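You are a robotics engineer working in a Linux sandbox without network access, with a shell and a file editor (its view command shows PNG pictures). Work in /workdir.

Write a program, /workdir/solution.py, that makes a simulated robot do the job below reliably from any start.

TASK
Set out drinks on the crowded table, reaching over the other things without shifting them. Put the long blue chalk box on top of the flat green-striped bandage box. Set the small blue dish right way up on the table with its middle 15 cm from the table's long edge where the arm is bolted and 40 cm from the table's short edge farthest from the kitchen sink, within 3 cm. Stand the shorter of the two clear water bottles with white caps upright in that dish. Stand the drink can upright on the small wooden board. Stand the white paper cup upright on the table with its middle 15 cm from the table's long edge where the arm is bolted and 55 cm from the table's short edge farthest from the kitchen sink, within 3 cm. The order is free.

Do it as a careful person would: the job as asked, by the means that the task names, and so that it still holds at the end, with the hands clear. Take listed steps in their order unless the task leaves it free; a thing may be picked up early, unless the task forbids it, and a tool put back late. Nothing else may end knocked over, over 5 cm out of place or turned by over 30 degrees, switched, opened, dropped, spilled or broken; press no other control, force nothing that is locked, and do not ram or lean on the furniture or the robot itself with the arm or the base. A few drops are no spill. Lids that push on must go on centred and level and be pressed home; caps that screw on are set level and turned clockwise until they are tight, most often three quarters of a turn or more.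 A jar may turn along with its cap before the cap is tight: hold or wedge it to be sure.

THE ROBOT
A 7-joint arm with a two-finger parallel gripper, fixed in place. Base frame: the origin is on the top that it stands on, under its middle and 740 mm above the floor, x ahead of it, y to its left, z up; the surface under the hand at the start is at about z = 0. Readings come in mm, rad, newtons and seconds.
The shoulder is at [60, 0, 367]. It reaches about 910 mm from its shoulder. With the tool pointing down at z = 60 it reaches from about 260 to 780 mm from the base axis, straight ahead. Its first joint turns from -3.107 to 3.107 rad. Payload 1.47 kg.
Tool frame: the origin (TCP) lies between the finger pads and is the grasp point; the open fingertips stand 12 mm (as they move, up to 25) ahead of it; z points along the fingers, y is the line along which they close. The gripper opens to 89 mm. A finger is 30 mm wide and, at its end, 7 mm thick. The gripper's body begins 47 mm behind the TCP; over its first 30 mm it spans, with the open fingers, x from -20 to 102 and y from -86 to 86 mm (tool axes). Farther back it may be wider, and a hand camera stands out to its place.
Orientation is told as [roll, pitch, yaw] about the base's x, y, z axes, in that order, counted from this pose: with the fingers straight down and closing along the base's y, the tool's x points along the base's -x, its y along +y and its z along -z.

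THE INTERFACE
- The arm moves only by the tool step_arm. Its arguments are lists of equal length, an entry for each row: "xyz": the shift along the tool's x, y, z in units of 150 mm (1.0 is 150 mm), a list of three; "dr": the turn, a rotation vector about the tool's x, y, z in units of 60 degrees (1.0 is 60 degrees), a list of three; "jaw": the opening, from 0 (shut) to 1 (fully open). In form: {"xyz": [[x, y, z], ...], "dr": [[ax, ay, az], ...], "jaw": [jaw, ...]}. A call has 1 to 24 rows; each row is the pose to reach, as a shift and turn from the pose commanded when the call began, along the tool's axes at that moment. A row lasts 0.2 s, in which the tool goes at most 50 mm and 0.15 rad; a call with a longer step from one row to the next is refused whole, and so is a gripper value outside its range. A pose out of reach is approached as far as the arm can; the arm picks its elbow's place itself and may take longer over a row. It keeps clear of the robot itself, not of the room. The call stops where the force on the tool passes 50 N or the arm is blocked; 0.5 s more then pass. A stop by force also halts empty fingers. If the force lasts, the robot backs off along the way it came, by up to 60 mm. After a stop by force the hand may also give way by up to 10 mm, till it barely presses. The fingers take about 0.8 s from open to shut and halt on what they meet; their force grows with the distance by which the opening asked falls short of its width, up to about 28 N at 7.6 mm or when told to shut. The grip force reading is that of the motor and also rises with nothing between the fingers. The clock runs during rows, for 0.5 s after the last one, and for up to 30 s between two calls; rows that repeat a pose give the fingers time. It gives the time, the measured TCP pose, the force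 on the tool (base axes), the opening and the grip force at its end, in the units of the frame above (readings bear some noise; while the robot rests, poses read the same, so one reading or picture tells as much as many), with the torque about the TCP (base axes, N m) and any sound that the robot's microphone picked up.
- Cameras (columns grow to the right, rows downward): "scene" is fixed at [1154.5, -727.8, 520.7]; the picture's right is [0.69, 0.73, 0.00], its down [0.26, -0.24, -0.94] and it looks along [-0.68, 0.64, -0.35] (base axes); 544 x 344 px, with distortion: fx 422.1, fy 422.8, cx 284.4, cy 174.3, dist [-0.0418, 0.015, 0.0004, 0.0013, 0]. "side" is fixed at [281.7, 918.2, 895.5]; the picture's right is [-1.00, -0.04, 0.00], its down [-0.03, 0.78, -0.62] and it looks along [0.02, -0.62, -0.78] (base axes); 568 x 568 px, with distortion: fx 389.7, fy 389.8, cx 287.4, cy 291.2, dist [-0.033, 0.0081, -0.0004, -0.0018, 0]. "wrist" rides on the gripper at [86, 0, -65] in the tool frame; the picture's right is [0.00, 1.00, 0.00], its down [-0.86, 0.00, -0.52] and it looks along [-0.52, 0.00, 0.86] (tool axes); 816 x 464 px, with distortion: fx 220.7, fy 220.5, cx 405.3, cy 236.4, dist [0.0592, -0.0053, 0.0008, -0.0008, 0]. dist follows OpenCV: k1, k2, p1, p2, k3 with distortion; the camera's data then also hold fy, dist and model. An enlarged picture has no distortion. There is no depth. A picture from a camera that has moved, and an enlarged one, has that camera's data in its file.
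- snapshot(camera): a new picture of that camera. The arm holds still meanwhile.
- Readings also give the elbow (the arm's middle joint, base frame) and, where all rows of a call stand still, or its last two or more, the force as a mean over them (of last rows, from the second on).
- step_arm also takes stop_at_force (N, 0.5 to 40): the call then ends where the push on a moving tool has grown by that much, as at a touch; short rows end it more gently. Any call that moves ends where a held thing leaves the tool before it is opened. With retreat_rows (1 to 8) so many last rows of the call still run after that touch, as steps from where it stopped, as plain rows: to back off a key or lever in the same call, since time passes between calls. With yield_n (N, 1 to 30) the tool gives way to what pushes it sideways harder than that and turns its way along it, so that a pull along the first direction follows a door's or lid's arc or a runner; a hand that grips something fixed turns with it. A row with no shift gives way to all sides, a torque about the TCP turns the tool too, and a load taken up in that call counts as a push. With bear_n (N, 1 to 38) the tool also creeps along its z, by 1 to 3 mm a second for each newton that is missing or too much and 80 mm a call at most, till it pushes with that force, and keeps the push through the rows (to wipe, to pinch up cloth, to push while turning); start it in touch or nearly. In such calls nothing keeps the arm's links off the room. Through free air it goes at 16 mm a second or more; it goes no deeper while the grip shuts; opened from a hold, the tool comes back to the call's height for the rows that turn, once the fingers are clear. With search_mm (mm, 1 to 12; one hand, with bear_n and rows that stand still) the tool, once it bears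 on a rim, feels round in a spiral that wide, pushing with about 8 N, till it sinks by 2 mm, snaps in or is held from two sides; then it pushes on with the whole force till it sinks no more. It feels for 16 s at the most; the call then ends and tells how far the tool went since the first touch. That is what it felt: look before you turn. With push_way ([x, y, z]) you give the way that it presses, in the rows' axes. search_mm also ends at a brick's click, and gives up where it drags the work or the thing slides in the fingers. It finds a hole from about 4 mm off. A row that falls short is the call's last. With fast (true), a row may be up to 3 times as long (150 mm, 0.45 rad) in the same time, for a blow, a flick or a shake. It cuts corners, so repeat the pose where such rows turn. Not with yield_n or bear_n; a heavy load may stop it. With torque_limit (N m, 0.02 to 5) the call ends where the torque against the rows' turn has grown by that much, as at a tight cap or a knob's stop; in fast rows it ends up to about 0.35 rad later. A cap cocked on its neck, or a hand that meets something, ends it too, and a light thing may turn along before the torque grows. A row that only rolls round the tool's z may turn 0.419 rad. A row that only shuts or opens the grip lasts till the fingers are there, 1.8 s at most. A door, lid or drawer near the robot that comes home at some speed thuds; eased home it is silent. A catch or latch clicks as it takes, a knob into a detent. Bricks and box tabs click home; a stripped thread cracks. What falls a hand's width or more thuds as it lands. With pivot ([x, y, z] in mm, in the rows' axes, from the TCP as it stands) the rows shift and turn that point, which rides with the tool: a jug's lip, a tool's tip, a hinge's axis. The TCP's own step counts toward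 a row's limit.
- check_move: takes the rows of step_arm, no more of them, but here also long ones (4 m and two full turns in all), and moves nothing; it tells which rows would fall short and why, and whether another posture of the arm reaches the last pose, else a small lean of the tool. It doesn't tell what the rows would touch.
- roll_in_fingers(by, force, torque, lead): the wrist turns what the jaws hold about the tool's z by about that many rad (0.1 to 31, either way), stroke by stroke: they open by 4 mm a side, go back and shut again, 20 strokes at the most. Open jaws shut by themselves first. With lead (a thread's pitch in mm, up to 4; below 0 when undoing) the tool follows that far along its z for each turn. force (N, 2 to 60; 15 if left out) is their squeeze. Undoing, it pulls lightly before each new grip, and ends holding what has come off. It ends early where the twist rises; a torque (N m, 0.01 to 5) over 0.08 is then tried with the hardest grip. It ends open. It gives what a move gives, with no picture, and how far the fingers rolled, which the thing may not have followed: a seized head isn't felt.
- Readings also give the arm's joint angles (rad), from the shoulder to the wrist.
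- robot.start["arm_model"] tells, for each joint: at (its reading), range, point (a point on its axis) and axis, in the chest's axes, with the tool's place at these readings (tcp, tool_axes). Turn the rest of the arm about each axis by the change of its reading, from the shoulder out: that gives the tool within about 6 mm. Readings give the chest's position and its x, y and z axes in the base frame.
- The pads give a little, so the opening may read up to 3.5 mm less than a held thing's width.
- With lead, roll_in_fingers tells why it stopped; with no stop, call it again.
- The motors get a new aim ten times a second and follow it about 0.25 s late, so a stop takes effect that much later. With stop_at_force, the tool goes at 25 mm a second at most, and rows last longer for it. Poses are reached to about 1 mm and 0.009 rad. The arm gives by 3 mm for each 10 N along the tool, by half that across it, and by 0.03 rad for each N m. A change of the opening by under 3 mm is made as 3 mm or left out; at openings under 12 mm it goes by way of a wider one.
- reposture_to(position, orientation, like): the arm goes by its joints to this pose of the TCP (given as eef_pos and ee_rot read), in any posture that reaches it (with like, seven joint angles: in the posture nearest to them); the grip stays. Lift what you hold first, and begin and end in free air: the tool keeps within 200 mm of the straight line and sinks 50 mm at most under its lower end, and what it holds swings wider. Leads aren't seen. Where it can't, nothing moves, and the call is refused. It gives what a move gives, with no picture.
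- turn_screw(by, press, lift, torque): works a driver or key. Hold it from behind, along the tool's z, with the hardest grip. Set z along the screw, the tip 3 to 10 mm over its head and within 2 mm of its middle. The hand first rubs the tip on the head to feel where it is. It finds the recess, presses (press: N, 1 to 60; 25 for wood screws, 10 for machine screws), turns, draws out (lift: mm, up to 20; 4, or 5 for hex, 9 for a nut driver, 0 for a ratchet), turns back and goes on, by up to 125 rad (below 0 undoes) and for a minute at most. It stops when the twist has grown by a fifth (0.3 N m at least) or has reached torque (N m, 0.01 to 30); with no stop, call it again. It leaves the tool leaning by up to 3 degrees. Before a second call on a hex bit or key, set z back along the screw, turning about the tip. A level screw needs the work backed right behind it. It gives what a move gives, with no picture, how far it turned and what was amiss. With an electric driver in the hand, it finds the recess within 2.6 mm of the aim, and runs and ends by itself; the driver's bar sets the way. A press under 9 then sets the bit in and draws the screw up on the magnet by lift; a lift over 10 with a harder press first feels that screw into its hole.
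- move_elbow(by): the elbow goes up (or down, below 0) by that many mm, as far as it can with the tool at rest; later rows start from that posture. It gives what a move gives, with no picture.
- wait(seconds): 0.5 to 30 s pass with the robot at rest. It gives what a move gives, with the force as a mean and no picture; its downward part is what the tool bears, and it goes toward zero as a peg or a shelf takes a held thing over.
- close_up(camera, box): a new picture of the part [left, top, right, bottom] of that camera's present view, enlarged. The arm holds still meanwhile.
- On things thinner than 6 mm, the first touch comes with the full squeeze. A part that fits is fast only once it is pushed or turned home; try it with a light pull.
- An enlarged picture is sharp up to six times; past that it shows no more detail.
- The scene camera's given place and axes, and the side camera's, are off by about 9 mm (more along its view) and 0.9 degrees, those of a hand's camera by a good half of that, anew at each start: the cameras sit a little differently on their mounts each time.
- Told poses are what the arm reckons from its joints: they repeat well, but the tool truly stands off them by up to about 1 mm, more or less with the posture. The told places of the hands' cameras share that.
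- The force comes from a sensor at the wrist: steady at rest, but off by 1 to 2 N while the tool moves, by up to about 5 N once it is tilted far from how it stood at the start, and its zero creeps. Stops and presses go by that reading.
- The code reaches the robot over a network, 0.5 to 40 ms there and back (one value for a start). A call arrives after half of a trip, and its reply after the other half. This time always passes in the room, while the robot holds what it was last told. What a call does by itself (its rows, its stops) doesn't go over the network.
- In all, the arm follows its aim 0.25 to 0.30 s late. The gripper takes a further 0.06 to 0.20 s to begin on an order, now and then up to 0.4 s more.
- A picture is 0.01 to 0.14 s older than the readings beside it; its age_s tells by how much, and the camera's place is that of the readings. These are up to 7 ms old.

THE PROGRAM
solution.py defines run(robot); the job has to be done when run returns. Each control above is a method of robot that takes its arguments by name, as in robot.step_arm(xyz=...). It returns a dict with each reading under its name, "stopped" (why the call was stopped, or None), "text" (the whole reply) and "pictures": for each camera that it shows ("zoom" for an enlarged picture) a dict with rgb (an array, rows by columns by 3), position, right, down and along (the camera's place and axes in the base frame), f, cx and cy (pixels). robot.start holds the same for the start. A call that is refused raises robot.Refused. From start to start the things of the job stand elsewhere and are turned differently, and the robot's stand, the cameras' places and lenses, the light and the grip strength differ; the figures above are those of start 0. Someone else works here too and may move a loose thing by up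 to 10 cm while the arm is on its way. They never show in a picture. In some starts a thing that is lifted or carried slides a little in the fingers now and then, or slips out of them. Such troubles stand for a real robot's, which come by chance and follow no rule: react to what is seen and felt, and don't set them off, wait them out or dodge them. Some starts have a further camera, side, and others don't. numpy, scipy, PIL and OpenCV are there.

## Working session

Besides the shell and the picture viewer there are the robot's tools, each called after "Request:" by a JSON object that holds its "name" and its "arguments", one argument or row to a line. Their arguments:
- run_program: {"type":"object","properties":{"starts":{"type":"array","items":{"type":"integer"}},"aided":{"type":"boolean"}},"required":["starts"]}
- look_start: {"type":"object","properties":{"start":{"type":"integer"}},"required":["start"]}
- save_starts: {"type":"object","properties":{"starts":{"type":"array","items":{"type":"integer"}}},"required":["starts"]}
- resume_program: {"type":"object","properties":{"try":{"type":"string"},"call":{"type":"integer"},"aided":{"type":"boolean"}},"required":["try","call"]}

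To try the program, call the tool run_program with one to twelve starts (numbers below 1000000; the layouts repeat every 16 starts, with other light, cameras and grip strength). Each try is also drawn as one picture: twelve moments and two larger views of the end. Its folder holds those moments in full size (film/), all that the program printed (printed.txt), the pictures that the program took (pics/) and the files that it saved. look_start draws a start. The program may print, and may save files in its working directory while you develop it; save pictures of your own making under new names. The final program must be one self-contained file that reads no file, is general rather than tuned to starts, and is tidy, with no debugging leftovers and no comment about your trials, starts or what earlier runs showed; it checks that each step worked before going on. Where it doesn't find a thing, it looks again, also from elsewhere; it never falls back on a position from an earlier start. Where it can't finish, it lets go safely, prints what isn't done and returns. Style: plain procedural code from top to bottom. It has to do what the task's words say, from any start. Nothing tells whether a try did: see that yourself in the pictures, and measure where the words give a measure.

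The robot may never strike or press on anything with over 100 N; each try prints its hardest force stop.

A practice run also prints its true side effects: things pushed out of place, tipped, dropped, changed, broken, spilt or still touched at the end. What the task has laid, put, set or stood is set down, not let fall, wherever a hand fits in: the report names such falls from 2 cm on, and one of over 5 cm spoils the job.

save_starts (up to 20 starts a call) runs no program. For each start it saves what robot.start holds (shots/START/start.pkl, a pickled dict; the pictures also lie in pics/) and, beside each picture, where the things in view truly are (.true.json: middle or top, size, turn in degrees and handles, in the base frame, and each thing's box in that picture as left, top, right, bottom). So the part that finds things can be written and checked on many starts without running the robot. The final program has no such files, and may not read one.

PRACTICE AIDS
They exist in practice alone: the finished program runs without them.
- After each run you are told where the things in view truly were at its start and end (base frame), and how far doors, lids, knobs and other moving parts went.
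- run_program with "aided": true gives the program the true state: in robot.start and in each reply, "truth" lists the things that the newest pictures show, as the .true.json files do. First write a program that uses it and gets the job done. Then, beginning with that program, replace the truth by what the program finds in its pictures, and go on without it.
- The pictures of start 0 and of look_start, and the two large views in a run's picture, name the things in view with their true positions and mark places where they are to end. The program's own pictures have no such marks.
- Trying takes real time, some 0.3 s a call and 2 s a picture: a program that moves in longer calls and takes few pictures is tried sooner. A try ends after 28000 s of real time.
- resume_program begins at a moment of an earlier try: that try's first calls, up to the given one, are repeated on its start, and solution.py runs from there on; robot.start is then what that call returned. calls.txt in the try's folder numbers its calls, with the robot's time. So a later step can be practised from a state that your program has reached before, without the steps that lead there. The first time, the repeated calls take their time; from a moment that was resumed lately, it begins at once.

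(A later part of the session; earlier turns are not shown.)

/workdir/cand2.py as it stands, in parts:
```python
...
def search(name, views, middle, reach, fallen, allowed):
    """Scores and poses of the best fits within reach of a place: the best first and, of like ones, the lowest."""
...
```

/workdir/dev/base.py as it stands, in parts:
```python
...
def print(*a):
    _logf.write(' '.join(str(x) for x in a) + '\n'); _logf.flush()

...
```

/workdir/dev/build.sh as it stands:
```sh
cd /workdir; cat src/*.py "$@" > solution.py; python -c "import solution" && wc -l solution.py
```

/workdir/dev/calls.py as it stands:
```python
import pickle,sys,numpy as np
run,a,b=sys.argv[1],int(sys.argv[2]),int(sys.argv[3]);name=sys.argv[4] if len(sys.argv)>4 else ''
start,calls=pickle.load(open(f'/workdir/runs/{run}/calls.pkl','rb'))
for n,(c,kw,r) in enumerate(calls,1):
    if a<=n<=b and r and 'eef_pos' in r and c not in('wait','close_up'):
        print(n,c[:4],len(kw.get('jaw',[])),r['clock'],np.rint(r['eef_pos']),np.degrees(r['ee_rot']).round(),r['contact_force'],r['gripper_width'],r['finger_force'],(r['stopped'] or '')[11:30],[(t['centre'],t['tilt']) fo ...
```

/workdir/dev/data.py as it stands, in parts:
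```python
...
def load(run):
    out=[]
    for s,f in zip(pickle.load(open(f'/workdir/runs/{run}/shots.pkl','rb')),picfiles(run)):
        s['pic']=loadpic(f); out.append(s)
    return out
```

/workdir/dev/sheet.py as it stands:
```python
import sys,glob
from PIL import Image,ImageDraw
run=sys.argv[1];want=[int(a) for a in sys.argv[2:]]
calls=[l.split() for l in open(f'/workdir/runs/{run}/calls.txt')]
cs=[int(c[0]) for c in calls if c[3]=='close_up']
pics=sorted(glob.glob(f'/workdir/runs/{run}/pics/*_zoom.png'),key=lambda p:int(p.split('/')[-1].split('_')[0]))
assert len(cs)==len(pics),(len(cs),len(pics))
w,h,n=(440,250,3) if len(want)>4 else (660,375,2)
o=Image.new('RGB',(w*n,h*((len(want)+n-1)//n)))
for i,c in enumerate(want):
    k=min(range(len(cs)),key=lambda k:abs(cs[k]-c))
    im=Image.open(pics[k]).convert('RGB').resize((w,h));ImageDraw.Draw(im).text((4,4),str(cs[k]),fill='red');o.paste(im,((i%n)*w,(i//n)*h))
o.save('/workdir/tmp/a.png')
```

Request:
{"name": "run_program", "arguments": {
  "starts": [1157,1054,1144,1027,1101,1140,1026,1037],
  "aided": true
}}

```text
start 1157: the program ran to its end; ended at 684 s after 571 calls; force stops 0; side effects: none; picture: runs/035_start1157/film.png
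truly, at the start (base frame, mm): blue chalk box middle [526.0, 207.0, 43.0], turned 43.0 degrees; bandage box middle [696.0, 390.0, 31.0], turned 33.0 degrees; blue dish middle [584.0, 276.0, 24.0], turned 45.0 degrees; bare table strip top [156.0, 156.0, 0.0], turned 45.0 degrees; small water bottle middle [805.0, 363.0, 63.0], turned -5.0 degrees; drink can middle [338.0, 61.0, 53.0], turned -171.0 degrees; small wooden board middle [545.0, 230.0, 6.0], turned 45.0 degrees; paper cup middle [791.0, -94.0, 80.0], turned 18.0 degrees; low grey mug middle [538.0, 41.0, 32.0], turned 70.0 degrees; marker cap middle [419.0, -182.0, 72.0], turned -24.0 degrees; green cup middle [477.0, -122.0, 29.0], turned -139.0 degrees; white mug middle [584.0, -60.0, 42.0], turned -128.0 degrees; green cup middle [632.0, 91.0, 29.0], turned 100.0 degrees; tub lid middle [226.0, -146.0, 44.0], turned 45.0 degrees; vitamin bottle cap middle [617.0, -120.0, 71.0], turned 150.0 degrees; cherry drink bottle cap middle [235.0, -265.0, 145.0], turned 60.0 degrees
truly, at the end (base frame, mm): blue chalk box middle [696.0, 388.0, 59.0], turned 33.0 degrees; bandage box middle [696.0, 390.0, 31.0], turned 33.0 degrees; blue dish middle [341.0, 302.0, 13.0], turned 64.0 degrees; bare table strip top [156.0, 156.0, 0.0], turned 45.0 degrees; small water bottle middle [342.0, 301.0, 67.0], turned 16.0 degrees; drink can middle [545.0, 229.0, 64.0], turned -159.0 degrees; small wooden board middle [545.0, 230.0, 6.0], turned 45.0 degrees; paper cup middle [236.0, 195.0, 35.0], turned -79.0 degrees; red wooden block middle [644.0, 316.0, 21.0], turned 45.0 degrees; small water bottle cap middle [342.0, 301.0, 128.0], turned 16.0 degrees; large glasses case lid middle [718.0, 197.0, 45.0], turned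 to -0.0 degrees (shut 0.0, open 108.0); white memo pad middle [702.0, 382.0, 10.0], turned 37.0 degrees; large glasses case middle [718.0, 197.0, 14.0], turned -17.0 degrees; green cup middle [632.0, 91.0, 29.0], turned 100.0 degrees; water bottle cap middle [885.0, 266.0, 186.0], turned 10.0 degrees; green cup middle [815.0, 268.0, 29.0], turned -72.0 degrees
truly, parts that move: flashlight switch slides from 0 (shut) to 7 (open) mm: -0 at the start, -0 to -0 on the way, -0 at the end; red tin lid turns from 0 (shut) to 108 (open) degrees: -0 at the start, -0 to -0 on the way, -0 at the end; thick catalog cover turns from 0 (shut) to 175 (open) degrees: -0 at the start, -0 to -0 on the way, -0 at the end; large glasses case lid turns from 0 (shut) to 108 (open) degrees: -0 at the start, -0 to -0 on the way, -0 at the end; phone lid turns from 0 (shut) to 155 (open) degrees: -0 at the start, -0 to -0 on the way, -0 at the end
The chalk box is in its place.
The blue dish is in its place.
The drink can is in its place.
The paper cup is in its place.
The short water bottle is in its place.

start 1054: the program ran to its end; ended at 421 s after 354 calls; force stops 0; side effects: none; picture: runs/035_start1054/film.png
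truly, at the start (base frame, mm): blue chalk box middle [469.0, -226.0, 43.0], turned -2.0 degrees; bandage box middle [718.0, -216.0, 31.0], turned -12.0 degrees; blue dish middle [558.0, -218.0, 24.0], turned 0.0 degrees; bare table strip top [170.0, 0.0, 0.0], turned 0.0 degrees; small water bottle middle [776.0, -312.0, 63.0], turned -50.0 degrees; drink can middle [199.0, -135.0, 53.0], turned -45.0 degrees; small wooden board middle [498.0, -222.0, 6.0], turned 0.0 degrees; paper cup middle [443.0, -626.0, 80.0], turned -27.0 degrees; low grey mug middle [360.0, -351.0, 32.0], turned 25.0 degrees; marker cap middle [118.0, -425.0, 72.0], turned -69.0 degrees; green cup middle [201.0, -423.0, 29.0], turned 176.0 degrees; white mug middle [321.0, -455.0, 42.0], turned -173.0 degrees; vitamin bottle cap middle [302.0, -521.0, 71.0], turned 105.0 degrees; green cup middle [461.0, -382.0, 29.0], turned 55.0 degrees; toothbrush middle [419.0, -500.0, 69.0], turned 27.0 degrees; tub lid middle [6.0, -263.0, 44.0], turned 0.0 degrees
truly, at the end (base frame, mm): blue chalk box middle [715.0, -216.0, 59.0], turned -12.0 degrees; bandage box middle [718.0, -216.0, 31.0], turned -12.0 degrees; blue dish middle [405.0, -25.0, 13.0], turned -160.0 degrees; bare table strip top [170.0, 0.0, 0.0], turned 0.0 degrees; small water bottle middle [404.0, -26.0, 67.0], turned -31.0 degrees; drink can middle [498.0, -222.0, 64.0], turned -28.0 degrees; small wooden board middle [498.0, -222.0, 6.0], turned 0.0 degrees; paper cup middle [255.0, -25.0, 35.0], turned -126.0 degrees; small water bottle cap middle [404.0, -26.0, 128.0], turned -31.0 degrees; red wooden block middle [629.0, -232.0, 21.0], turned 0.0 degrees; large glasses case lid middle [597.0, -368.0, 45.0], turned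 to -0.0 degrees (shut 0.0, open 108.0); white memo pad middle [716.0, -226.0, 10.0], turned -8.0 degrees; large glasses case middle [597.0, -368.0, 14.0], turned -62.0 degrees; green cup middle [461.0, -382.0, 29.0], turned 55.0 degrees; water bottle cap middle [764.0, -438.0, 186.0], turned -35.0 degrees; green cup middle [716.0, -387.0, 29.0], turned -117.0 degrees
truly, parts that move: flashlight switch slides from 0 (shut) to 7 (open) mm: -0 at the start, -0 to -0 on the way, -0 at the end; red tin lid turns from 0 (shut) to 108 (open) degrees: -0 at the start, -0 to -0 on the way, -0 at the end; thick catalog cover turns from 0 (shut) to 175 (open) degrees: -0 at the start, -0 to -0 on the way, -0 at the end; large glasses case lid turns from 0 (shut) to 108 (open) degrees: -0 at the start, -0 to -0 on the way, -0 at the end; phone lid turns from 0 (shut) to 155 (open) degrees: -0 at the start, -0 to -0 on the way, -0 at the end
The chalk box is in its place.
The blue dish is in its place.
The drink can is in its place.
The paper cup is in its place.
The short water bottle is in its place.

start 1144: the program ran to its end; ended at 481 s after 407 calls; force stops 0; side effects: none; picture: runs/035_start1144/film.png
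truly, at the start (base frame, mm): blue chalk box middle [469.0, -226.0, 43.0], turned -2.0 degrees; bandage box middle [718.0, -216.0, 31.0], turned -12.0 degrees; blue dish middle [558.0, -218.0, 24.0], turned 0.0 degrees; bare table strip top [170.0, 0.0, 0.0], turned 0.0 degrees; small water bottle middle [776.0, -312.0, 63.0], turned -50.0 degrees; drink can middle [216.0, -175.0, 53.0], turned 90.0 degrees; small wooden board middle [498.0, -222.0, 6.0], turned 0.0 degrees; paper cup middle [443.0, -626.0, 80.0], turned -27.0 degrees; low grey mug middle [360.0, -351.0, 32.0], turned 25.0 degrees; green cup middle [461.0, -382.0, 29.0], turned 55.0 degrees; large glasses case lid middle [597.0, -368.0, 45.0], turned to -0.0 degrees (shut 0.0, open 108.0); red wooden block middle [629.0, -232.0, 21.0], turned 0.0 degrees; toothbrush middle [419.0, -500.0, 69.0], turned 27.0 degrees; white mug middle [321.0, -455.0, 42.0], turned -173.0 degrees; large glasses case middle [597.0, -368.0, 14.0], turned -62.0 degrees; red tin lid middle [399.0, -505.0, 52.0], turned to -0.0 degrees (shut 0.0, open 108.0)
truly, at the end (base frame, mm): blue chalk box middle [715.0, -216.0, 59.0], turned -12.0 degrees; bandage box middle [718.0, -216.0, 31.0], turned -12.0 degrees; blue dish middle [403.0, -26.0, 13.0], turned -137.0 degrees; small water bottle middle [404.0, -27.0, 67.0], turned -31.0 degrees; drink can middle [498.0, -223.0, 64.0], turned 111.0 degrees; small wooden board middle [498.0, -222.0, 6.0], turned 0.0 degrees; paper cup middle [255.0, -27.0, 35.0], turned -112.0 degrees; small water bottle cap middle [404.0, -27.0, 128.0], turned -31.0 degrees; red wooden block middle [629.0, -232.0, 21.0], turned 0.0 degrees; large glasses case lid middle [597.0, -368.0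, 45.0], turned to -0.0 degrees (shut 0.0, open 108.0); white memo pad middle [716.0, -226.0, 10.0], turned -8.0 degrees; large glasses case middle [597.0, -368.0, 14.0], turned -62.0 degrees; green cup middle [461.0, -382.0, 29.0], turned 55.0 degrees; water bottle cap middle [764.0, -438.0, 186.0], turned -35.0 degrees; green cup middle [716.0, -387.0, 29.0], turned -117.0 degrees; low grey mug middle [360.0, -351.0, 32.0], turned 25.0 degrees
truly, parts that move: large glasses case lid turns from 0 (shut) to 108 (open) degrees: -0 at the start, -0 to -0 on the way, -0 at the end; red tin lid turns from 0 (shut) to 108 (open) degrees: -0 at the start, -0 to -0 on the way, -0 at the end; flashlight switch slides from 0 (shut) to 7 (open) mm: -0 at the start, -0 to -0 on the way, -0 at the end; thick catalog cover turns from 0 (shut) to 175 (open) degrees: -0 at the start, -0 to -0 on the way, -0 at the end; phone lid turns from 0 (shut) to 155 (open) degrees: -0 at the start, -0 to -0 on the way, -0 at the end
The chalk box is in its place.
The blue dish is in its place.
The drink can is in its place.
The paper cup is in its place.
The short water bottle is in its place.

start 1027: the program ran to its end; ended at 435 s after 351 calls; force stops 0; side effects: none; picture: runs/035_start1027/film.png
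truly, at the start (base frame, mm): blue chalk box middle [491.0, 172.0, 43.0], turned 43.0 degrees; bandage box middle [661.0, 355.0, 31.0], turned 33.0 degrees; blue dish middle [549.0, 240.0, 24.0], turned 45.0 degrees; bare table strip top [120.0, 120.0, 0.0], turned 45.0 degrees; small water bottle middle [769.0, 328.0, 63.0], turned -5.0 degrees; drink can middle [338.0, 126.0, 53.0], turned -17.0 degrees; small wooden board middle [509.0, 195.0, 6.0], turned 45.0 degrees; paper cup middle [756.0, -130.0, 80.0], turned 18.0 degrees; low grey mug middle [503.0, 6.0, 32.0], turned 70.0 degrees; toothbrush middle [649.0, -57.0, 69.0], turned 72.0 degrees; green cup middle [596.0, 55.0, 29.0], turned 100.0 degrees; white mug middle [549.0, -95.0, 42.0], turned -128.0 degrees; red tin lid middle [640.0, -75.0, 52.0], turned to -0.0 degrees (shut 0.0, open 108.0); vitamin bottle cap middle [582.0, -155.0, 71.0], turned 150.0 degrees; large glasses case lid middle [682.0, 162.0, 45.0], turned to -0.0 degrees (shut 0.0, open 108.0); red tin middle [639.0, -75.0, 19.0], turned 74.0 degrees
truly, at the end (base frame, mm): blue chalk box middle [659.0, 353.0, 59.0], turned 33.0 degrees; bandage box middle [661.0, 355.0, 31.0], turned 33.0 degrees; blue dish middle [304.0, 267.0, 13.0], turned -113.0 degrees; bare table strip top [120.0, 120.0, 0.0], turned 45.0 degrees; small water bottle middle [304.0, 266.0, 67.0], turned 33.0 degrees; drink can middle [510.0, 194.0, 64.0], turned -18.0 degrees; small wooden board middle [509.0, 195.0, 6.0], turned 45.0 degrees; paper cup middle [216.0, 161.0, 35.0], turned -78.0 degrees; red wooden block middle [609.0, 281.0, 21.0], turned 45.0 degrees; small water bottle cap middle [304.0, 266.0, 128.0], turned 33.0 degrees; large glasses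 case lid middle [682.0, 162.0, 45.0], turned to -0.0 degrees (shut 0.0, open 108.0); white memo pad middle [666.0, 346.0, 10.0], turned 37.0 degrees; large glasses case middle [682.0, 162.0, 14.0], turned -17.0 degrees; green cup middle [596.0, 55.0, 29.0], turned 100.0 degrees; water bottle cap middle [850.0, 230.0, 186.0], turned 10.0 degrees; green cup middle [779.0, 232.0, 29.0], turned -72.0 degrees
truly, parts that move: red tin lid turns from 0 (shut) to 108 (open) degrees: -0 at the start, -0 to -0 on the way, -0 at the end; large glasses case lid turns from 0 (shut) to 108 (open) degrees: -0 at the start, -0 to -0 on the way, -0 at the end; flashlight switch slides from 0 (shut) to 7 (open) mm: -0 at the start, -0 to -0 on the way, -0 at the end; thick catalog cover turns from 0 (shut) to 175 (open) degrees: -0 at the start, -0 to -0 on the way, -0 at the end; phone lid turns from 0 (shut) to 155 (open) degrees: -0 at the start, -0 to -0 on the way, -0 at the end
The chalk box is in its place.
The blue dish is in its place.
The drink can is in its place.
The paper cup is in its place.
The short water bottle is in its place.

start 1101: the program ran to its end; ended at 445 s after 376 calls; force stops 0; side effects: none; picture: runs/035_start1101/film.png
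truly, at the start (base frame, mm): blue chalk box middle [526.0, 207.0, 43.0], turned 43.0 degrees; bandage box middle [696.0, 390.0, 31.0], turned 33.0 degrees; blue dish middle [584.0, 276.0, 24.0], turned 45.0 degrees; bare table strip top [156.0, 156.0, 0.0], turned 45.0 degrees; small water bottle middle [805.0, 363.0, 63.0], turned -5.0 degrees; drink can middle [292.0, -19.0, 53.0], turned -77.0 degrees; small wooden board middle [545.0, 230.0, 6.0], turned 45.0 degrees; paper cup middle [791.0, -94.0, 80.0], turned 18.0 degrees; marker cap middle [419.0, -182.0, 72.0], turned -24.0 degrees; green cup middle [477.0, -122.0, 29.0], turned -139.0 degrees; flashlight switch middle [539.0, -221.0, 60.0], slid to -0.0 (shut 0.0, open 7.0); vitamin bottle cap middle [617.0, -120.0, 71.0], turned 150.0 degrees; green marker middle [407.0, -218.0, 47.0], turned -24.0 degrees; flashlight middle [550.0, -223.0, 47.0], turned 146.0 degrees; onion middle [359.0, -226.0, 48.0], turned 77.0 degrees; brown bowl middle [378.0, -228.0, 38.0], turned 45.0 degrees
truly, at the end (base frame, mm): blue chalk box middle [695.0, 388.0, 59.0], turned 33.0 degrees; bandage box middle [696.0, 390.0, 31.0], turned 33.0 degrees; blue dish middle [334.0, 295.0, 13.0], turned 64.0 degrees; bare table strip top [156.0, 156.0, 0.0], turned 45.0 degrees; small water bottle middle [334.0, 294.0, 67.0], turned 16.0 degrees; drink can middle [544.0, 229.0, 64.0], turned -47.0 degrees; small wooden board middle [545.0, 230.0, 6.0], turned 45.0 degrees; paper cup middle [235.0, 195.0, 35.0], turned -78.0 degrees; red wooden block middle [644.0, 316.0, 21.0], turned 45.0 degrees; small water bottle cap middle [334.0, 294.0, 128.0], turned 16.0 degrees; large glasses case lid middle [718.0, 197.0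, 45.0], turned to -0.0 degrees (shut 0.0, open 108.0); white memo pad middle [702.0, 382.0, 10.0], turned 37.0 degrees; large glasses case middle [718.0, 197.0, 14.0], turned -17.0 degrees; green cup middle [632.0, 91.0, 29.0], turned 100.0 degrees; water bottle cap middle [885.0, 266.0, 186.0], turned 10.0 degrees; green cup middle [815.0, 268.0, 29.0], turned -72.0 degrees
truly, parts that move: flashlight switch slides from 0 (shut) to 7 (open) mm: -0 at the start, -0 to -0 on the way, -0 at the end; red tin lid turns from 0 (shut) to 108 (open) degrees: -0 at the start, -0 to -0 on the way, -0 at the end; thick catalog cover turns from 0 (shut) to 175 (open) degrees: -0 at the start, -0 to -0 on the way, -0 at the end; large glasses case lid turns from 0 (shut) to 108 (open) degrees: -0 at the start, -0 to -0 on the way, -0 at the end; phone lid turns from 0 (shut) to 155 (open) degrees: -0 at the start, -0 to -0 on the way, -0 at the end
The chalk box is in its place.
The blue dish is in its place.
The drink can is in its place.
The paper cup is in its place.
The short water bottle is in its place.

start 1140: the program ran to its end; ended at 423 s after 355 calls; force stops 0; side effects: none; picture: runs/035_start1140/film.png
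truly, at the start (base frame, mm): blue chalk box middle [491.0, 172.0, 43.0], turned 43.0 degrees; bandage box middle [661.0, 355.0, 31.0], turned 33.0 degrees; blue dish middle [549.0, 240.0, 24.0], turned 45.0 degrees; bare table strip top [120.0, 120.0, 0.0], turned 45.0 degrees; small water bottle middle [769.0, 328.0, 63.0], turned -5.0 degrees; drink can middle [276.0, 54.0, 53.0], turned -162.0 degrees; small wooden board middle [509.0, 195.0, 6.0], turned 45.0 degrees; paper cup middle [756.0, -130.0, 80.0], turned 18.0 degrees; low grey mug middle [503.0, 6.0, 32.0], turned 70.0 degrees; white mug middle [549.0, -95.0, 42.0], turned -128.0 degrees; green cup middle [596.0, 55.0, 29.0], turned 100.0 degrees; vitamin bottle cap middle [582.0, -155.0, 71.0], turned 150.0 degrees; toothbrush middle [649.0, -57.0, 69.0], turned 72.0 degrees; red tin lid middle [640.0, -75.0, 52.0], turned to -0.0 degrees (shut 0.0, open 108.0); green cup middle [441.0, -157.0, 29.0], turned -139.0 degrees; marker cap middle [384.0, -217.0, 72.0], turned -24.0 degrees
truly, at the end (base frame, mm): blue chalk box middle [658.0, 355.0, 59.0], turned 33.0 degrees; bandage box middle [660.0, 355.0, 31.0], turned 33.0 degrees; blue dish middle [304.0, 268.0, 13.0], turned -114.0 degrees; bare table strip top [120.0, 120.0, 0.0], turned 45.0 degrees; small water bottle middle [305.0, 269.0, 67.0], turned 33.0 degrees; drink can middle [509.0, 196.0, 64.0], turned -152.0 degrees; small wooden board middle [509.0, 195.0, 6.0], turned 45.0 degrees; paper cup middle [216.0, 162.0, 35.0], turned -76.0 degrees; red wooden block middle [609.0, 281.0, 21.0], turned 45.0 degrees; small water bottle cap middle [305.0, 269.0, 128.0], turned 33.0 degrees; large glasses case lid middle [682.0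, 162.0, 45.0], turned to -0.0 degrees (shut 0.0, open 108.0); white memo pad middle [666.0, 346.0, 10.0], turned 37.0 degrees; large glasses case middle [682.0, 162.0, 14.0], turned -17.0 degrees; green cup middle [596.0, 55.0, 29.0], turned 100.0 degrees; water bottle cap middle [850.0, 230.0, 186.0], turned 10.0 degrees; green cup middle [779.0, 232.0, 29.0], turned -72.0 degrees
truly, parts that move: red tin lid turns from 0 (shut) to 108 (open) degrees: -0 at the start, -0 to -0 on the way, -0 at the end; flashlight switch slides from 0 (shut) to 7 (open) mm: -0 at the start, -0 to -0 on the way, -0 at the end; thick catalog cover turns from 0 (shut) to 175 (open) degrees: -0 at the start, -0 to -0 on the way, -0 at the end; large glasses case lid turns from 0 (shut) to 108 (open) degrees: -0 at the start, -0 to -0 on the way, -0 at the end; phone lid turns from 0 (shut) to 155 (open) degrees: -0 at the start, -0 to -0 on the way, -0 at the end
The chalk box is in its place.
The blue dish is in its place.
The drink can is in its place.
The paper cup is in its place.
The short water bottle is in its place.

start 1026: the program ran to its end; ended at 440 s after 367 calls; force stops 0; side effects: none; picture: runs/035_start1026/film.png
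truly, at the start (base frame, mm): blue chalk box middle [526.0, 207.0, 43.0], turned 43.0 degrees; bandage box middle [696.0, 390.0, 31.0], turned 33.0 degrees; blue dish middle [584.0, 276.0, 24.0], turned 45.0 degrees; bare table strip top [156.0, 156.0, 0.0], turned 45.0 degrees; small water bottle middle [805.0, 363.0, 63.0], turned -5.0 degrees; drink can middle [376.0, 197.0, 53.0], turned 137.0 degrees; small wooden board middle [545.0, 230.0, 6.0], turned 45.0 degrees; paper cup middle [791.0, -94.0, 80.0], turned 18.0 degrees; marker cap middle [419.0, -182.0, 72.0], turned -24.0 degrees; green cup middle [477.0, -122.0, 29.0], turned -139.0 degrees; vitamin bottle cap middle [617.0, -120.0, 71.0], turned 150.0 degrees; white mug middle [584.0, -60.0, 42.0], turned -128.0 degrees; low grey mug middle [538.0, 41.0, 32.0], turned 70.0 degrees; flashlight switch middle [539.0, -221.0, 60.0], slid to -0.0 (shut 0.0, open 7.0); white charger middle [552.0, -149.0, 20.0], turned 16.0 degrees; flashlight middle [550.0, -223.0, 47.0], turned 146.0 degrees
truly, at the end (base frame, mm): blue chalk box middle [695.0, 389.0, 59.0], turned 33.0 degrees; bandage box middle [696.0, 390.0, 31.0], turned 33.0 degrees; blue dish middle [338.0, 302.0, 13.0], turned 51.0 degrees; bare table strip top [156.0, 156.0, 0.0], turned 45.0 degrees; small water bottle middle [338.0, 302.0, 67.0], turned 17.0 degrees; drink can middle [546.0, 229.0, 64.0], turned 130.0 degrees; small wooden board middle [545.0, 230.0, 6.0], turned 45.0 degrees; paper cup middle [232.0, 197.0, 35.0], turned -77.0 degrees; red wooden block middle [644.0, 316.0, 21.0], turned 45.0 degrees; small water bottle cap middle [338.0, 302.0, 128.0], turned 17.0 degrees; large glasses case lid middle [718.0,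 197.0, 45.0], turned to -0.0 degrees (shut 0.0, open 108.0); white memo pad middle [702.0, 382.0, 10.0], turned 37.0 degrees; large glasses case middle [718.0, 197.0, 14.0], turned -17.0 degrees; green cup middle [632.0, 91.0, 29.0], turned 100.0 degrees; water bottle cap middle [885.0, 266.0, 186.0], turned 10.0 degrees; green cup middle [815.0, 268.0, 29.0], turned -72.0 degrees
truly, parts that move: flashlight switch slides from 0 (shut) to 7 (open) mm: -0 at the start, -0 to -0 on the way, -0 at the end; red tin lid turns from 0 (shut) to 108 (open) degrees: -0 at the start, -0 to -0 on the way, -0 at the end; thick catalog cover turns from 0 (shut) to 175 (open) degrees: -0 at the start, -0 to -0 on the way, -0 at the end; large glasses case lid turns from 0 (shut) to 108 (open) degrees: -0 at the start, -0 to -0 on the way, -0 at the end; phone lid turns from 0 (shut) to 155 (open) degrees: -0 at the start, -0 to -0 on the way, -0 at the end
The chalk box is in its place.
The blue dish is in its place.
The drink can is in its place.
The paper cup is in its place.
The short water bottle is in its place.

start 1037: the program ran to its end; ended at 509 s after 438 calls; force stops 0; side effects: none; picture: runs/035_start1037/film.png
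truly, at the start (base frame, mm): blue chalk box middle [526.0, 207.0, 43.0], turned 43.0 degrees; bandage box middle [696.0, 390.0, 31.0], turned 33.0 degrees; blue dish middle [584.0, 276.0, 24.0], turned 45.0 degrees; bare table strip top [156.0, 156.0, 0.0], turned 45.0 degrees; small water bottle middle [805.0, 363.0, 63.0], turned -5.0 degrees; drink can middle [292.0, -19.0, 53.0], turned -77.0 degrees; small wooden board middle [545.0, 230.0, 6.0], turned 45.0 degrees; paper cup middle [791.0, -94.0, 80.0], turned 18.0 degrees; marker cap middle [419.0, -182.0, 72.0], turned -24.0 degrees; green cup middle [477.0, -122.0, 29.0], turned -139.0 degrees; vitamin bottle cap middle [617.0, -120.0, 71.0], turned 150.0 degrees; flashlight switch middle [539.0, -221.0, 60.0], slid to -0.0 (shut 0.0, open 7.0); green marker middle [407.0, -218.0, 47.0], turned -24.0 degrees; flashlight middle [550.0, -223.0, 47.0], turned 146.0 degrees; white mug middle [584.0, -60.0, 42.0], turned -128.0 degrees; white charger middle [552.0, -149.0, 20.0], turned 16.0 degrees
truly, at the end (base frame, mm): blue chalk box middle [696.0, 388.0, 59.0], turned 33.0 degrees; bandage box middle [696.0, 390.0, 31.0], turned 33.0 degrees; blue dish middle [340.0, 302.0, 13.0], turned 64.0 degrees; bare table strip top [156.0, 156.0, 0.0], turned 45.0 degrees; small water bottle middle [341.0, 300.0, 67.0], turned 16.0 degrees; drink can middle [544.0, 227.0, 64.0], turned -46.0 degrees; small wooden board middle [545.0, 230.0, 6.0], turned 45.0 degrees; paper cup middle [234.0, 195.0, 35.0], turned -135.0 degrees; red wooden block middle [644.0, 316.0, 21.0], turned 45.0 degrees; small water bottle cap middle [341.0, 300.0, 128.0], turned 16.0 degrees; large glasses case lid middle [718.0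, 197.0, 45.0], turned to -0.0 degrees (shut 0.0, open 108.0); white memo pad middle [702.0, 382.0, 10.0], turned 37.0 degrees; large glasses case middle [718.0, 197.0, 14.0], turned -17.0 degrees; green cup middle [632.0, 91.0, 29.0], turned 100.0 degrees; water bottle cap middle [885.0, 266.0, 186.0], turned 10.0 degrees; green cup middle [815.0, 268.0, 29.0], turned -72.0 degrees
truly, parts that move: flashlight switch slides from 0 (shut) to 7 (open) mm: -0 at the start, -0 to -0 on the way, -0 at the end; red tin lid turns from 0 (shut) to 108 (open) degrees: -0 at the start, -0 to -0 on the way, -0 at the end; thick catalog cover turns from 0 (shut) to 175 (open) degrees: -0 at the start, -0 to -0 on the way, -0 at the end; large glasses case lid turns from 0 (shut) to 108 (open) degrees: -0 at the start, -0 to -0 on the way, -0 at the end; phone lid turns from 0 (shut) to 155 (open) degrees: -0 at the start, -0 to -0 on the way, -0 at the end
The chalk box is in its place.
The blue dish is in its place.
The drink can is in its place.
The paper cup is in its place.
The short water bottle is in its place.
```

```bash
cd /workdir; sh dev/build.sh; cat > dev/digest.py <<'E'
import sys,glob,re,collections
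for f in sorted(glob.glob(f'/workdir/runs/{sys.argv[1]}*/log.txt')):
    L=open(f).read().splitlines();low=collections.defaultdict(lambda:[9,0]);odd=[]
    for l in L:
        m=re.search(r'search (.*?) r(\d+)( fallen)? ([\d.]+) \S+ t\d+ err\[(.*?)\]',l)
        if m and m[2]!='130':
            k=m[1].split()[-1] if 'box' not in m[1] else m[1].split()[0];e=[float(x) for x in m[5].split(',')]
            low[k][0]=min(low[k][0],float(m[4]));low[k][1]=max(low[k][1],(e[0]**2+e[1]**2+e[2]**2)**.5)
        elif re.search('FALSE|False|NOT FOUND|moved:|left the|Traceback|in_the_way|SHORT',l): odd.append(l[:120])
    print(f.split('/')[-2],' '.join(f'{k}:{a:.2f}/{b:.0f}' for k,(a,b) in low.items()));print(*odd[:14],sep='\n') if odd else 0
E
python3 dev/digest.py 027
```

```text
1254 solution.py
```

```bash
cd /workdir; python3 dev/digest.py 035; grep -h look_for_table runs/035*/log.txt
```

```text
035_start1026 chalk:0.55/2 can:0.41/4 cup:0.44/3 bottle:0.42/3 dish:0.76/2 bandage:0.58/4 board:0.56/3
 73 p21  106s still_there bandage box FALSE 0.00 d0.0
 83 p23  115s find bandage box NOT FOUND
 83 p23  115s find bandage box NOT FOUND
035_start1027 chalk:0.54/3 can:0.39/2 cup:0.41/2 bottle:0.47/2 dish:0.80/2 bandage:0.54/3 board:0.54/3
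035_start1037 chalk:0.53/4 can:0.36/5 cup:0.40/4 bottle:0.46/3 dish:0.80/3 bandage:0.61/3 board:0.53/5
 76 p21  111s still_there bandage box FALSE 0.00 d0.0
 86 p23  121s find bandage box NOT FOUND
 86 p23  121s find bandage box NOT FOUND
176 p43  226s still_there drink can FALSE 0.44 d37.9
179 p43  230s take drink can FALSE w79.6 ff0.1 q[-0.1,-0.6,-0.0,2.7,-0.0,1.2,0.0]
188 p46  237s work_on drink can -> False
215 p54  267s    moved: drink can [0,-4,0] tilt 0
255 p61  314s    moved: paper cup [-21,-23,0] tilt 0
257 p62  315s still_there paper cup FALSE 0.56 d30.0
260 p62  319s take paper cup FALSE w32.5 ff0.1 q[-0.1,0.7,0.0,1.4,-0.1,0.9,-1.2]
269 p65  326s work_on paper cup -> False
035_start1054 chalk:0.55/2 can:0.36/3 cup:0.41/3 bottle:0.47/1 dish:0.79/1 bandage:0.56/1 board:0.52/3
035_start1101 chalk:0.54/3 can:0.36/3 cup:0.43/3 bottle:0.44/3 dish:0.80/2 bandage:0.62/3 board:0.55/4
 76 p21  111s still_there bandage box FALSE 0.00 d0.0
 86 p23  121s find bandage box NOT FOUND
 86 p23  121s find bandage box NOT FOUND
035_start1140 chalk:0.53/2 can:0.35/3 cup:0.39/5 bottle:0.45/2 dish:0.79/4 bandage:0.56/4 board:0.57/3
035_start1144 chalk:0.56/2 can:0.38/3 cup:0.39/2 bottle:0.46/2 dish:0.77/2 bandage:0.58/3 board:0.53/3
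 64 p20   95s    moved: blue chalk box [-1,-3,1] tilt 16
 73 p21  106s still_there bandage box FALSE 0.41 d35.0
 83 p23  116s find bandage box NOT FOUND
 83 p23  116s find bandage box NOT FOUND
136 p32  182s set_down FALSE [394,-4,59,-17,-90,0] dz26.7 F[0.2,0.7,-0.6] q[-0.1,0.5,0.0,2.2,-0.0,0.7,1.6]
148 p35  195s work_on blue dish -> False
035_start1157 chalk:0.52/3 can:0.34/5 cup:0.42/3 bottle:0.45/3 dish:0.77/3 bandage:0.50/3 board:0.52/5
 73 p21  107s still_there bandage box FALSE 0.00 d0.0
 83 p23  118s find bandage box NOT FOUND
 83 p23  118s find bandage box NOT FOUND
251 p52  322s set_down FALSE [296,50,63,-11,-77,-3] dz8.0 F[-0.1,0.4,0.8] q[0.9,0.2,-0.0,2.7,-0.1,0.4,1.4]
278 p52  355s set_down FALSE [704,-7,108,10,75,-3] dz9.2 F[0.1,0.4,1.0] q[-0.1,1.0,-0.0,1.3,-0.1,0.7,-1.2]
292 p52  369s set_down FALSE [704,-7,108,10,75,-3] dz53.3 F[-0.2,0.2,1.1] q[-0.1,1.0,-0.0,1.3,-0.1,0.7,-1.2]
304 p55  382s work_on paper cup -> False
349 p60  436s set_down FALSE [296,50,64,-11,-77,-2] dz8.6 F[0.2,0.5,1.0] q[0.8,0.2,0.0,2.7,-0.1,0.4,1.5]
376 p60  467s set_down FALSE [706,-7,114,11,74,-3] dz15.0 F[0.4,0.6,0.9] q[-0.1,0.9,-0.0,1.3,-0.1,0.7,-1.2]
390 p60  481s set_down FALSE [705,-7,114,11,74,-3] dz59.2 F[0.3,0.1,1.1] q[-0.1,0.9,-0.0,1.3,-0.1,0.7,-1.2]
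402 p63  495s work_on paper cup -> False
  9 p3    10s look_for_table [0.06,-0.33,5.21]
  9 p3    10s look_for_table [0.09,-0.35,4.94]
  9 p3    10s look_for_table [-0.0,-0.31,5.05]
  9 p3    10s look_for_table [0.07,-0.42,5.02]
  9 p3    10s look_for_table [0.03,-0.36,5.13]
  9 p3    10s look_for_table [0.02,-0.29,5.09]
  9 p3    10s look_for_table [-0.01,-0.22,4.96]
  9 p3    10s look_for_table [0.28,-0.48,4.93]
```

```bash
cd /workdir; awk '$1>=236 && $1<=296' runs/035_start1157/log.txt | cut -c1-130; python3 - <<'E'
import pickle
s,c=pickle.load(open('/workdir/runs/035_start1157/calls.pkl','rb'))
for n in range(238,252):
    k,kw,r=c[n-1];print(n,k,len(kw.get('jaw',[])),r['clock'],r['eef_pos'],r['contact_force'],r['ft_torque'],r['stopped'])
E
echo; awk '$1>=118 && $1<=150' runs/035_start1144/log.txt | cut -c1-130; python3 dev/calls.py 035_start1144 130 139 'blue dish'
```

```text
240 p52  310s    stopped: stopped in row 14: the force on the  [251,226,63] F [0.0,0.2,1.1] w 6.4
242 p52  312s    stopped: stopped in row 3: the force on the t [251,226,63] F [0.0,0.2,0.9] w 6.4
244 p52  314s    stopped: stopped in row 3: the force on the t [251,226,63] F [0.1,0.3,1.1] w 6.4
246 p52  317s    stopped: stopped in row 3: the force on the t [252,228,63] F [-0.2,0.4,0.9] w 6.4
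248 p52  319s    stopped: stopped in row 3: the force on the t [252,226,63] F [-0.1,0.4,1.1] w 6.4
250 p52  321s    stopped: stopped in row 3: the force on the t [252,226,63] F [0.0,0.6,1.2] w 6.4
251 p52  322s set_down FALSE [296,50,63,-11,-77,-3] dz8.0 F[-0.1,0.4,0.8] q[0.9,0.2,-0.0,2.7,-0.1,0.4,1.4]
267 p52  343s    stopped: stopped in row 20: the force on the  [759,-83,109] F [0.0,0.5,1.3] w 6.4
269 p52  346s    stopped: stopped in row 3: the force on the t [759,-83,109] F [0.0,0.5,1.3] w 6.4
271 p52  348s    stopped: stopped in row 3: the force on the t [759,-83,109] F [0.3,0.7,1.1] w 6.4
273 p52  350s    stopped: stopped in row 3: the force on the t [759,-83,109] F [0.3,0.3,1.1] w 6.4
275 p52  352s    stopped: stopped in row 3: the force on the t [760,-83,108] F [0.4,0.5,0.9] w 6.4
277 p52  354s    stopped: stopped in row 3: the force on the t [759,-82,108] F [0.0,0.4,1.2] w 6.4
278 p52  355s set_down FALSE [704,-7,108,10,75,-3] dz9.2 F[0.1,0.4,1.0] q[-0.1,1.0,-0.0,1.3,-0.1,0.7,-1.2]
281 p52  358s    stopped: stopped in row 2: the force on the t [759,-82,108] F [0.2,0.7,1.0] w 6.4
283 p52  360s    stopped: stopped in row 2: the force on the t [759,-82,108] F [0.3,0.4,0.8] w 6.4
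285 p52  362s    stopped: stopped in row 2: the force on the t [759,-82,108] F [0.3,0.5,0.9] w 6.4
287 p52  364s    stopped: stopped in row 2: the force on the t [759,-82,108] F [0.0,0.5,1.3] w 6.4
289 p52  366s    stopped: stopped in row 2: the force on the t [759,-82,108] F [-0.1,0.3,1.2] w 6.4
291 p52  368s    stopped: stopped in row 2: the force on the t [759,-83,108] F [-0.1,0.2,1.3] w 6.4
292 p52  369s set_down FALSE [704,-7,108,10,75,-3] dz53.3 F[-0.2,0.2,1.1] q[-0.1,1.0,-0.0,1.3,-0.1,0.7,-1.2]
238 step_arm 1 305.8 [251.1, 225.9, 96.0] [0.0, 0.4, 0.7] [-0.04, -0.01, 0.0] None
239 wait 0 306.8 [251.1, 226.0, 96.0] [0.0, 0.5, 0.9] [-0.05, -0.01, 0.0] None
240 step_arm 24 310.1 [251.1, 225.9, 62.8] [0.0, 0.2, 1.1] [-0.02, 0.0, -0.02] stopped in row 14: the force on the tool changed by as much as was asked; the commanded pose now lies on the row's line, as far along as the tool got
241 wait 0 311.1 [251.1, 225.9, 62.8] [0.1, 0.3, 1.2] [-0.04, 0.01, -0.01] None
242 step_arm 16 312.3 [251.4, 225.9, 62.8] [0.0, 0.2, 0.9] [0.01, -0.01, -0.02] stopped in row 3: the force on the tool changed by as much as was asked; the commanded pose now lies on the row's line, as far along as the tool got
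243 wait 0 313.3 [251.3, 225.9, 62.8] [0.2, 0.2, 1.0] [-0.01, 0.01, -0.01] None
244 step_arm 16 314.5 [251.3, 226.0, 62.8] [0.1, 0.3, 1.1] [0.01, 0.0, -0.01] stopped in row 3: the force on the tool changed by as much as was asked; the commanded pose now lies on the row's line, as far along as the tool got
245 wait 0 315.5 [251.3, 225.9, 62.8] [0.1, 0.2, 0.9] [0.01, 0.0, -0.02] None
246 step_arm 16 316.7 [251.7, 227.7, 63.2] [-0.2, 0.4, 0.9] [-0.03, -0.03, -0.01] stopped in row 3: the force on the tool changed by as much as was asked; the commanded pose now lies on the row's line, as far along as the tool got
247 wait 0 317.7 [251.7, 227.6, 63.2] [-0.2, 0.5, 0.9] [-0.03, -0.05, -0.01] None
248 step_arm 16 318.8 [251.5, 226.1, 63.0] [-0.1, 0.4, 1.1] [-0.04, -0.02, -0.01] stopped in row 3: the force on the tool changed by as much as was asked; the commanded pose now lies on the row's line, as far along as the tool got
249 wait 0 319.8 [251.5, 226.2, 63.0] [-0.1, 0.2, 1.0] [-0.04, -0.02, -0.01] None
250 step_arm 16 321.0 [251.5, 226.2, 63.0] [0.0, 0.6, 1.2] [-0.07, 0.01, -0.01] stopped in row 3: the force on the tool changed by as much as was asked; the commanded pose now lies on the row's line, as far along as the tool got
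251 wait 0 322.0 [251.5, 226.2, 63.0] [-0.1, 0.4, 0.8] [-0.05, 0.0, -0.02] None

119 p31  160s still_there blue dish True 0.73 d0.0
122 p32  163s still_there blue dish True 0.71 d0.0
123 p32  165s take blue dish True w8.2 ff28.1 q[-0.4,0.6,0.0,2.3,0.0,-0.1,-1.6]
135 p32  181s    stopped: stopped in row 10: the held thing le [453,-30,59] F [0.0,0.8,-0.4] w 0.0
136 p32  182s set_down FALSE [394,-4,59,-17,-90,0] dz26.7 F[0.2,0.7,-0.6] q[-0.1,0.5,0.0,2.2,-0.0,0.7,1.6]
148 p35  195s search blue dish r140 fallen 0.78 [379,-22,11] t2 err[-0.3,-0.9,-1.5] T0 | 0.77 d23
148 p35  195s work_on blue dish -> False
130 repo 0 175.0 [470. -88. 101.] [  6.  -6. 123.] [-0.1, 0.9, -0.6] 7.4 28.4  [([433.0, -108.0, 69.0], 18)]
131 repo 0 176.1 [462. -59.  99.] [ 12.  -5. 104.] [-0.1, 0.7, -0.3] 7.4 28.4  [([418.0, -68.0, 72.0], 12)]
132 repo 0 177.3 [453. -30.  87.] [17.  0. 85.] [0.2, 0.6, -0.7] 7.4 27.8  [([405.0, -27.0, 64.0], 6)]
133 step 1 178.1 [452. -30.  87.] [17.  0. 85.] [0.2, 0.6, -0.6] 7.4 27.9  [([405.0, -27.0, 64.0], 6)]
135 step 24 181.3 [453. -30.  59.] [17.  0. 85.] [0.0, 0.8, -0.4] 0.0 21.9 row 10: the held th [([378.0, -21.0, 14.0], 2)]
137 step 2 183.7 [453. -31.  59.] [17.  0. 85.] [0.1, 0.8, -0.6] 30.0 0.1  [([379.0, -21.0, 13.0], 0)]
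138 step 5 185.2 [466. -32. 102.] [17.  0. 85.] [-0.1, 0.6, -0.8] 30.0 0.1  [([379.0, -21.0, 13.0], 0)]
139 step 7 187.3 [466. -32. 255.] [17.  0. 85.] [-0.1, 0.8, -0.6] 30.0 0.0  [([379.0, -21.0, 13.0], 0)]
```

```bash
cd /workdir; cat > tmp/t.py <<'E'
import pickle,glob,numpy as np
out=[]
for f in sorted(glob.glob('runs/01[5-9]*/calls.pkl')+glob.glob('runs/0[23]*/calls.pkl')):
    start,calls=pickle.load(open(f,'rb'));prev=None;seq=[]
    for c,kw,r in calls:
        if not r or 'eef_pos' not in r: continue
        if kw.get('stop_at_force')==2: seq.append(round(prev['eef_pos'][2]-r['eef_pos'][2],1))
        elif c!='wait':
            if len(seq)>1: out.append((f.split('/')[1],seq))
            seq=[]
        prev=r
for o in out: print(*o)
E
python3 tmp/t.py; python3 dev/sheet.py 035_start1026 73 78 83; awk '$1>=70 && $1<=84' runs/035_start1026/log.txt | grep -v lookalike| cut -c1-150
```

```text
015_start103 [38.4, 0.0, 0.1]
015_start121 [65.9, 1.8]
015_start138 [43.5, 0.3, 0.6]
015_start201 [63.2, 0.0, 0.2]
016_start203 [63.6, 1.2]
016_start203 [54.4, 9.7, 21.5, 5.5]
016_start203 [56.7, 7.3, 22.0, 4.7]
016_start203 [56.8, 7.3, 22.0, 6.0]
016_start215 [27.9, -0.3, 0.4]
016_start217 [66.9, 4.8]
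016_start217 [70.5, 25.6]
017_start203 [63.3, 1.8]
017_start203 [70.7, 20.1]
017_start204 [70.5, 2.8]
017_start205 [3.9, 0.3, 0.2, 0.3, 0.1, 0.1]
017_start205 [72.4, 62.0, 0.6]
017_start205 [-1.0, -1.2, -0.9, -0.8, -0.6, -0.3]
017_start207 [29.9, 0.4, -0.3, 0.4, 0.8]
017_start207 [71.4, 19.6]
017_start208 [70.3, 24.9]
017_start208 [69.5, 25.0]
017_start208 [70.3, 19.2]
017_start212 [43.4, 1.1, -0.1]
017_start214 [64.5, 1.2]
017_start214 [34.6, 0.5, 0.0, 0.4]
017_start215 [71.4, 20.6]
021_start220 [34.6, 0.3, -0.1, 0.1, 0.1, -0.2]
021_start220 [71.3, 13.7]
021_start222 [70.2, 19.4]
021_start222 [66.7, 5.2]
021_start222 [70.0, 17.8]
021_start225 [66.0, 3.7]
021_start225 [65.5, 6.9]
021_start225 [70.9, 18.0]
021_start231 [49.2, 1.5, 21.6, 4.0]
021_start231 [65.9, 4.4]
021_start231 [70.8, 20.1]
021_start233 [33.6, 1.5]
021_start233 [65.3, 5.5]
021_start233 [66.9, 4.3]
021_start233 [70.1, 19.4]
021_start237 [65.6, 3.4]
025_start301 [69.8, 22.3]
025_start310 [69.8, 21.8]
035_start1026 [70.3, 18.6]
035_start1037 [71.6, 17.0]
035_start1101 [71.5, 19.7]
035_start1101 [32.4, 0.4]
035_start1140 [49.6, 0.6]
035_start1144 [70.3, 19.7]
035_start1157 [68.9, 19.4]
035_start1157 [31.4, 0.6, -0.3, 1.0]
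035_start1157 [33.2, 0.0, 0.0, -0.4, 0.2, 0.0]
035_start1157 [52.3, -0.1, 0.1, 0.0, 0.1, 0.1]
035_start1157 [0.0, 0.0, -0.1, 0.0, 0.0, 0.0]
035_start1157 [32.8, -0.2, 0.0, 0.0, 0.0, 0.2]
035_start1157 [46.6, 0.0, -0.1, 0.0, 0.0, 0.1]
035_start1157 [0.0, 0.0, 0.0, 0.2, 0.0, 0.0]
 73 p21  106s still_there bandage box FALSE 0.00 d0.0
 83 p23  115s search bandage box r130 0.58 [693,388,31] t0 err[-2.7,-2.2,0.4] T0
 83 p23  115s search bandage box r130 fallen 0.58 [693,388,31] t0 err[-2.7,-2.2,0.4] T0
 83 p23  115s find bandage box NOT FOUND
 83 p23  115s find bandage box NOT FOUND
```

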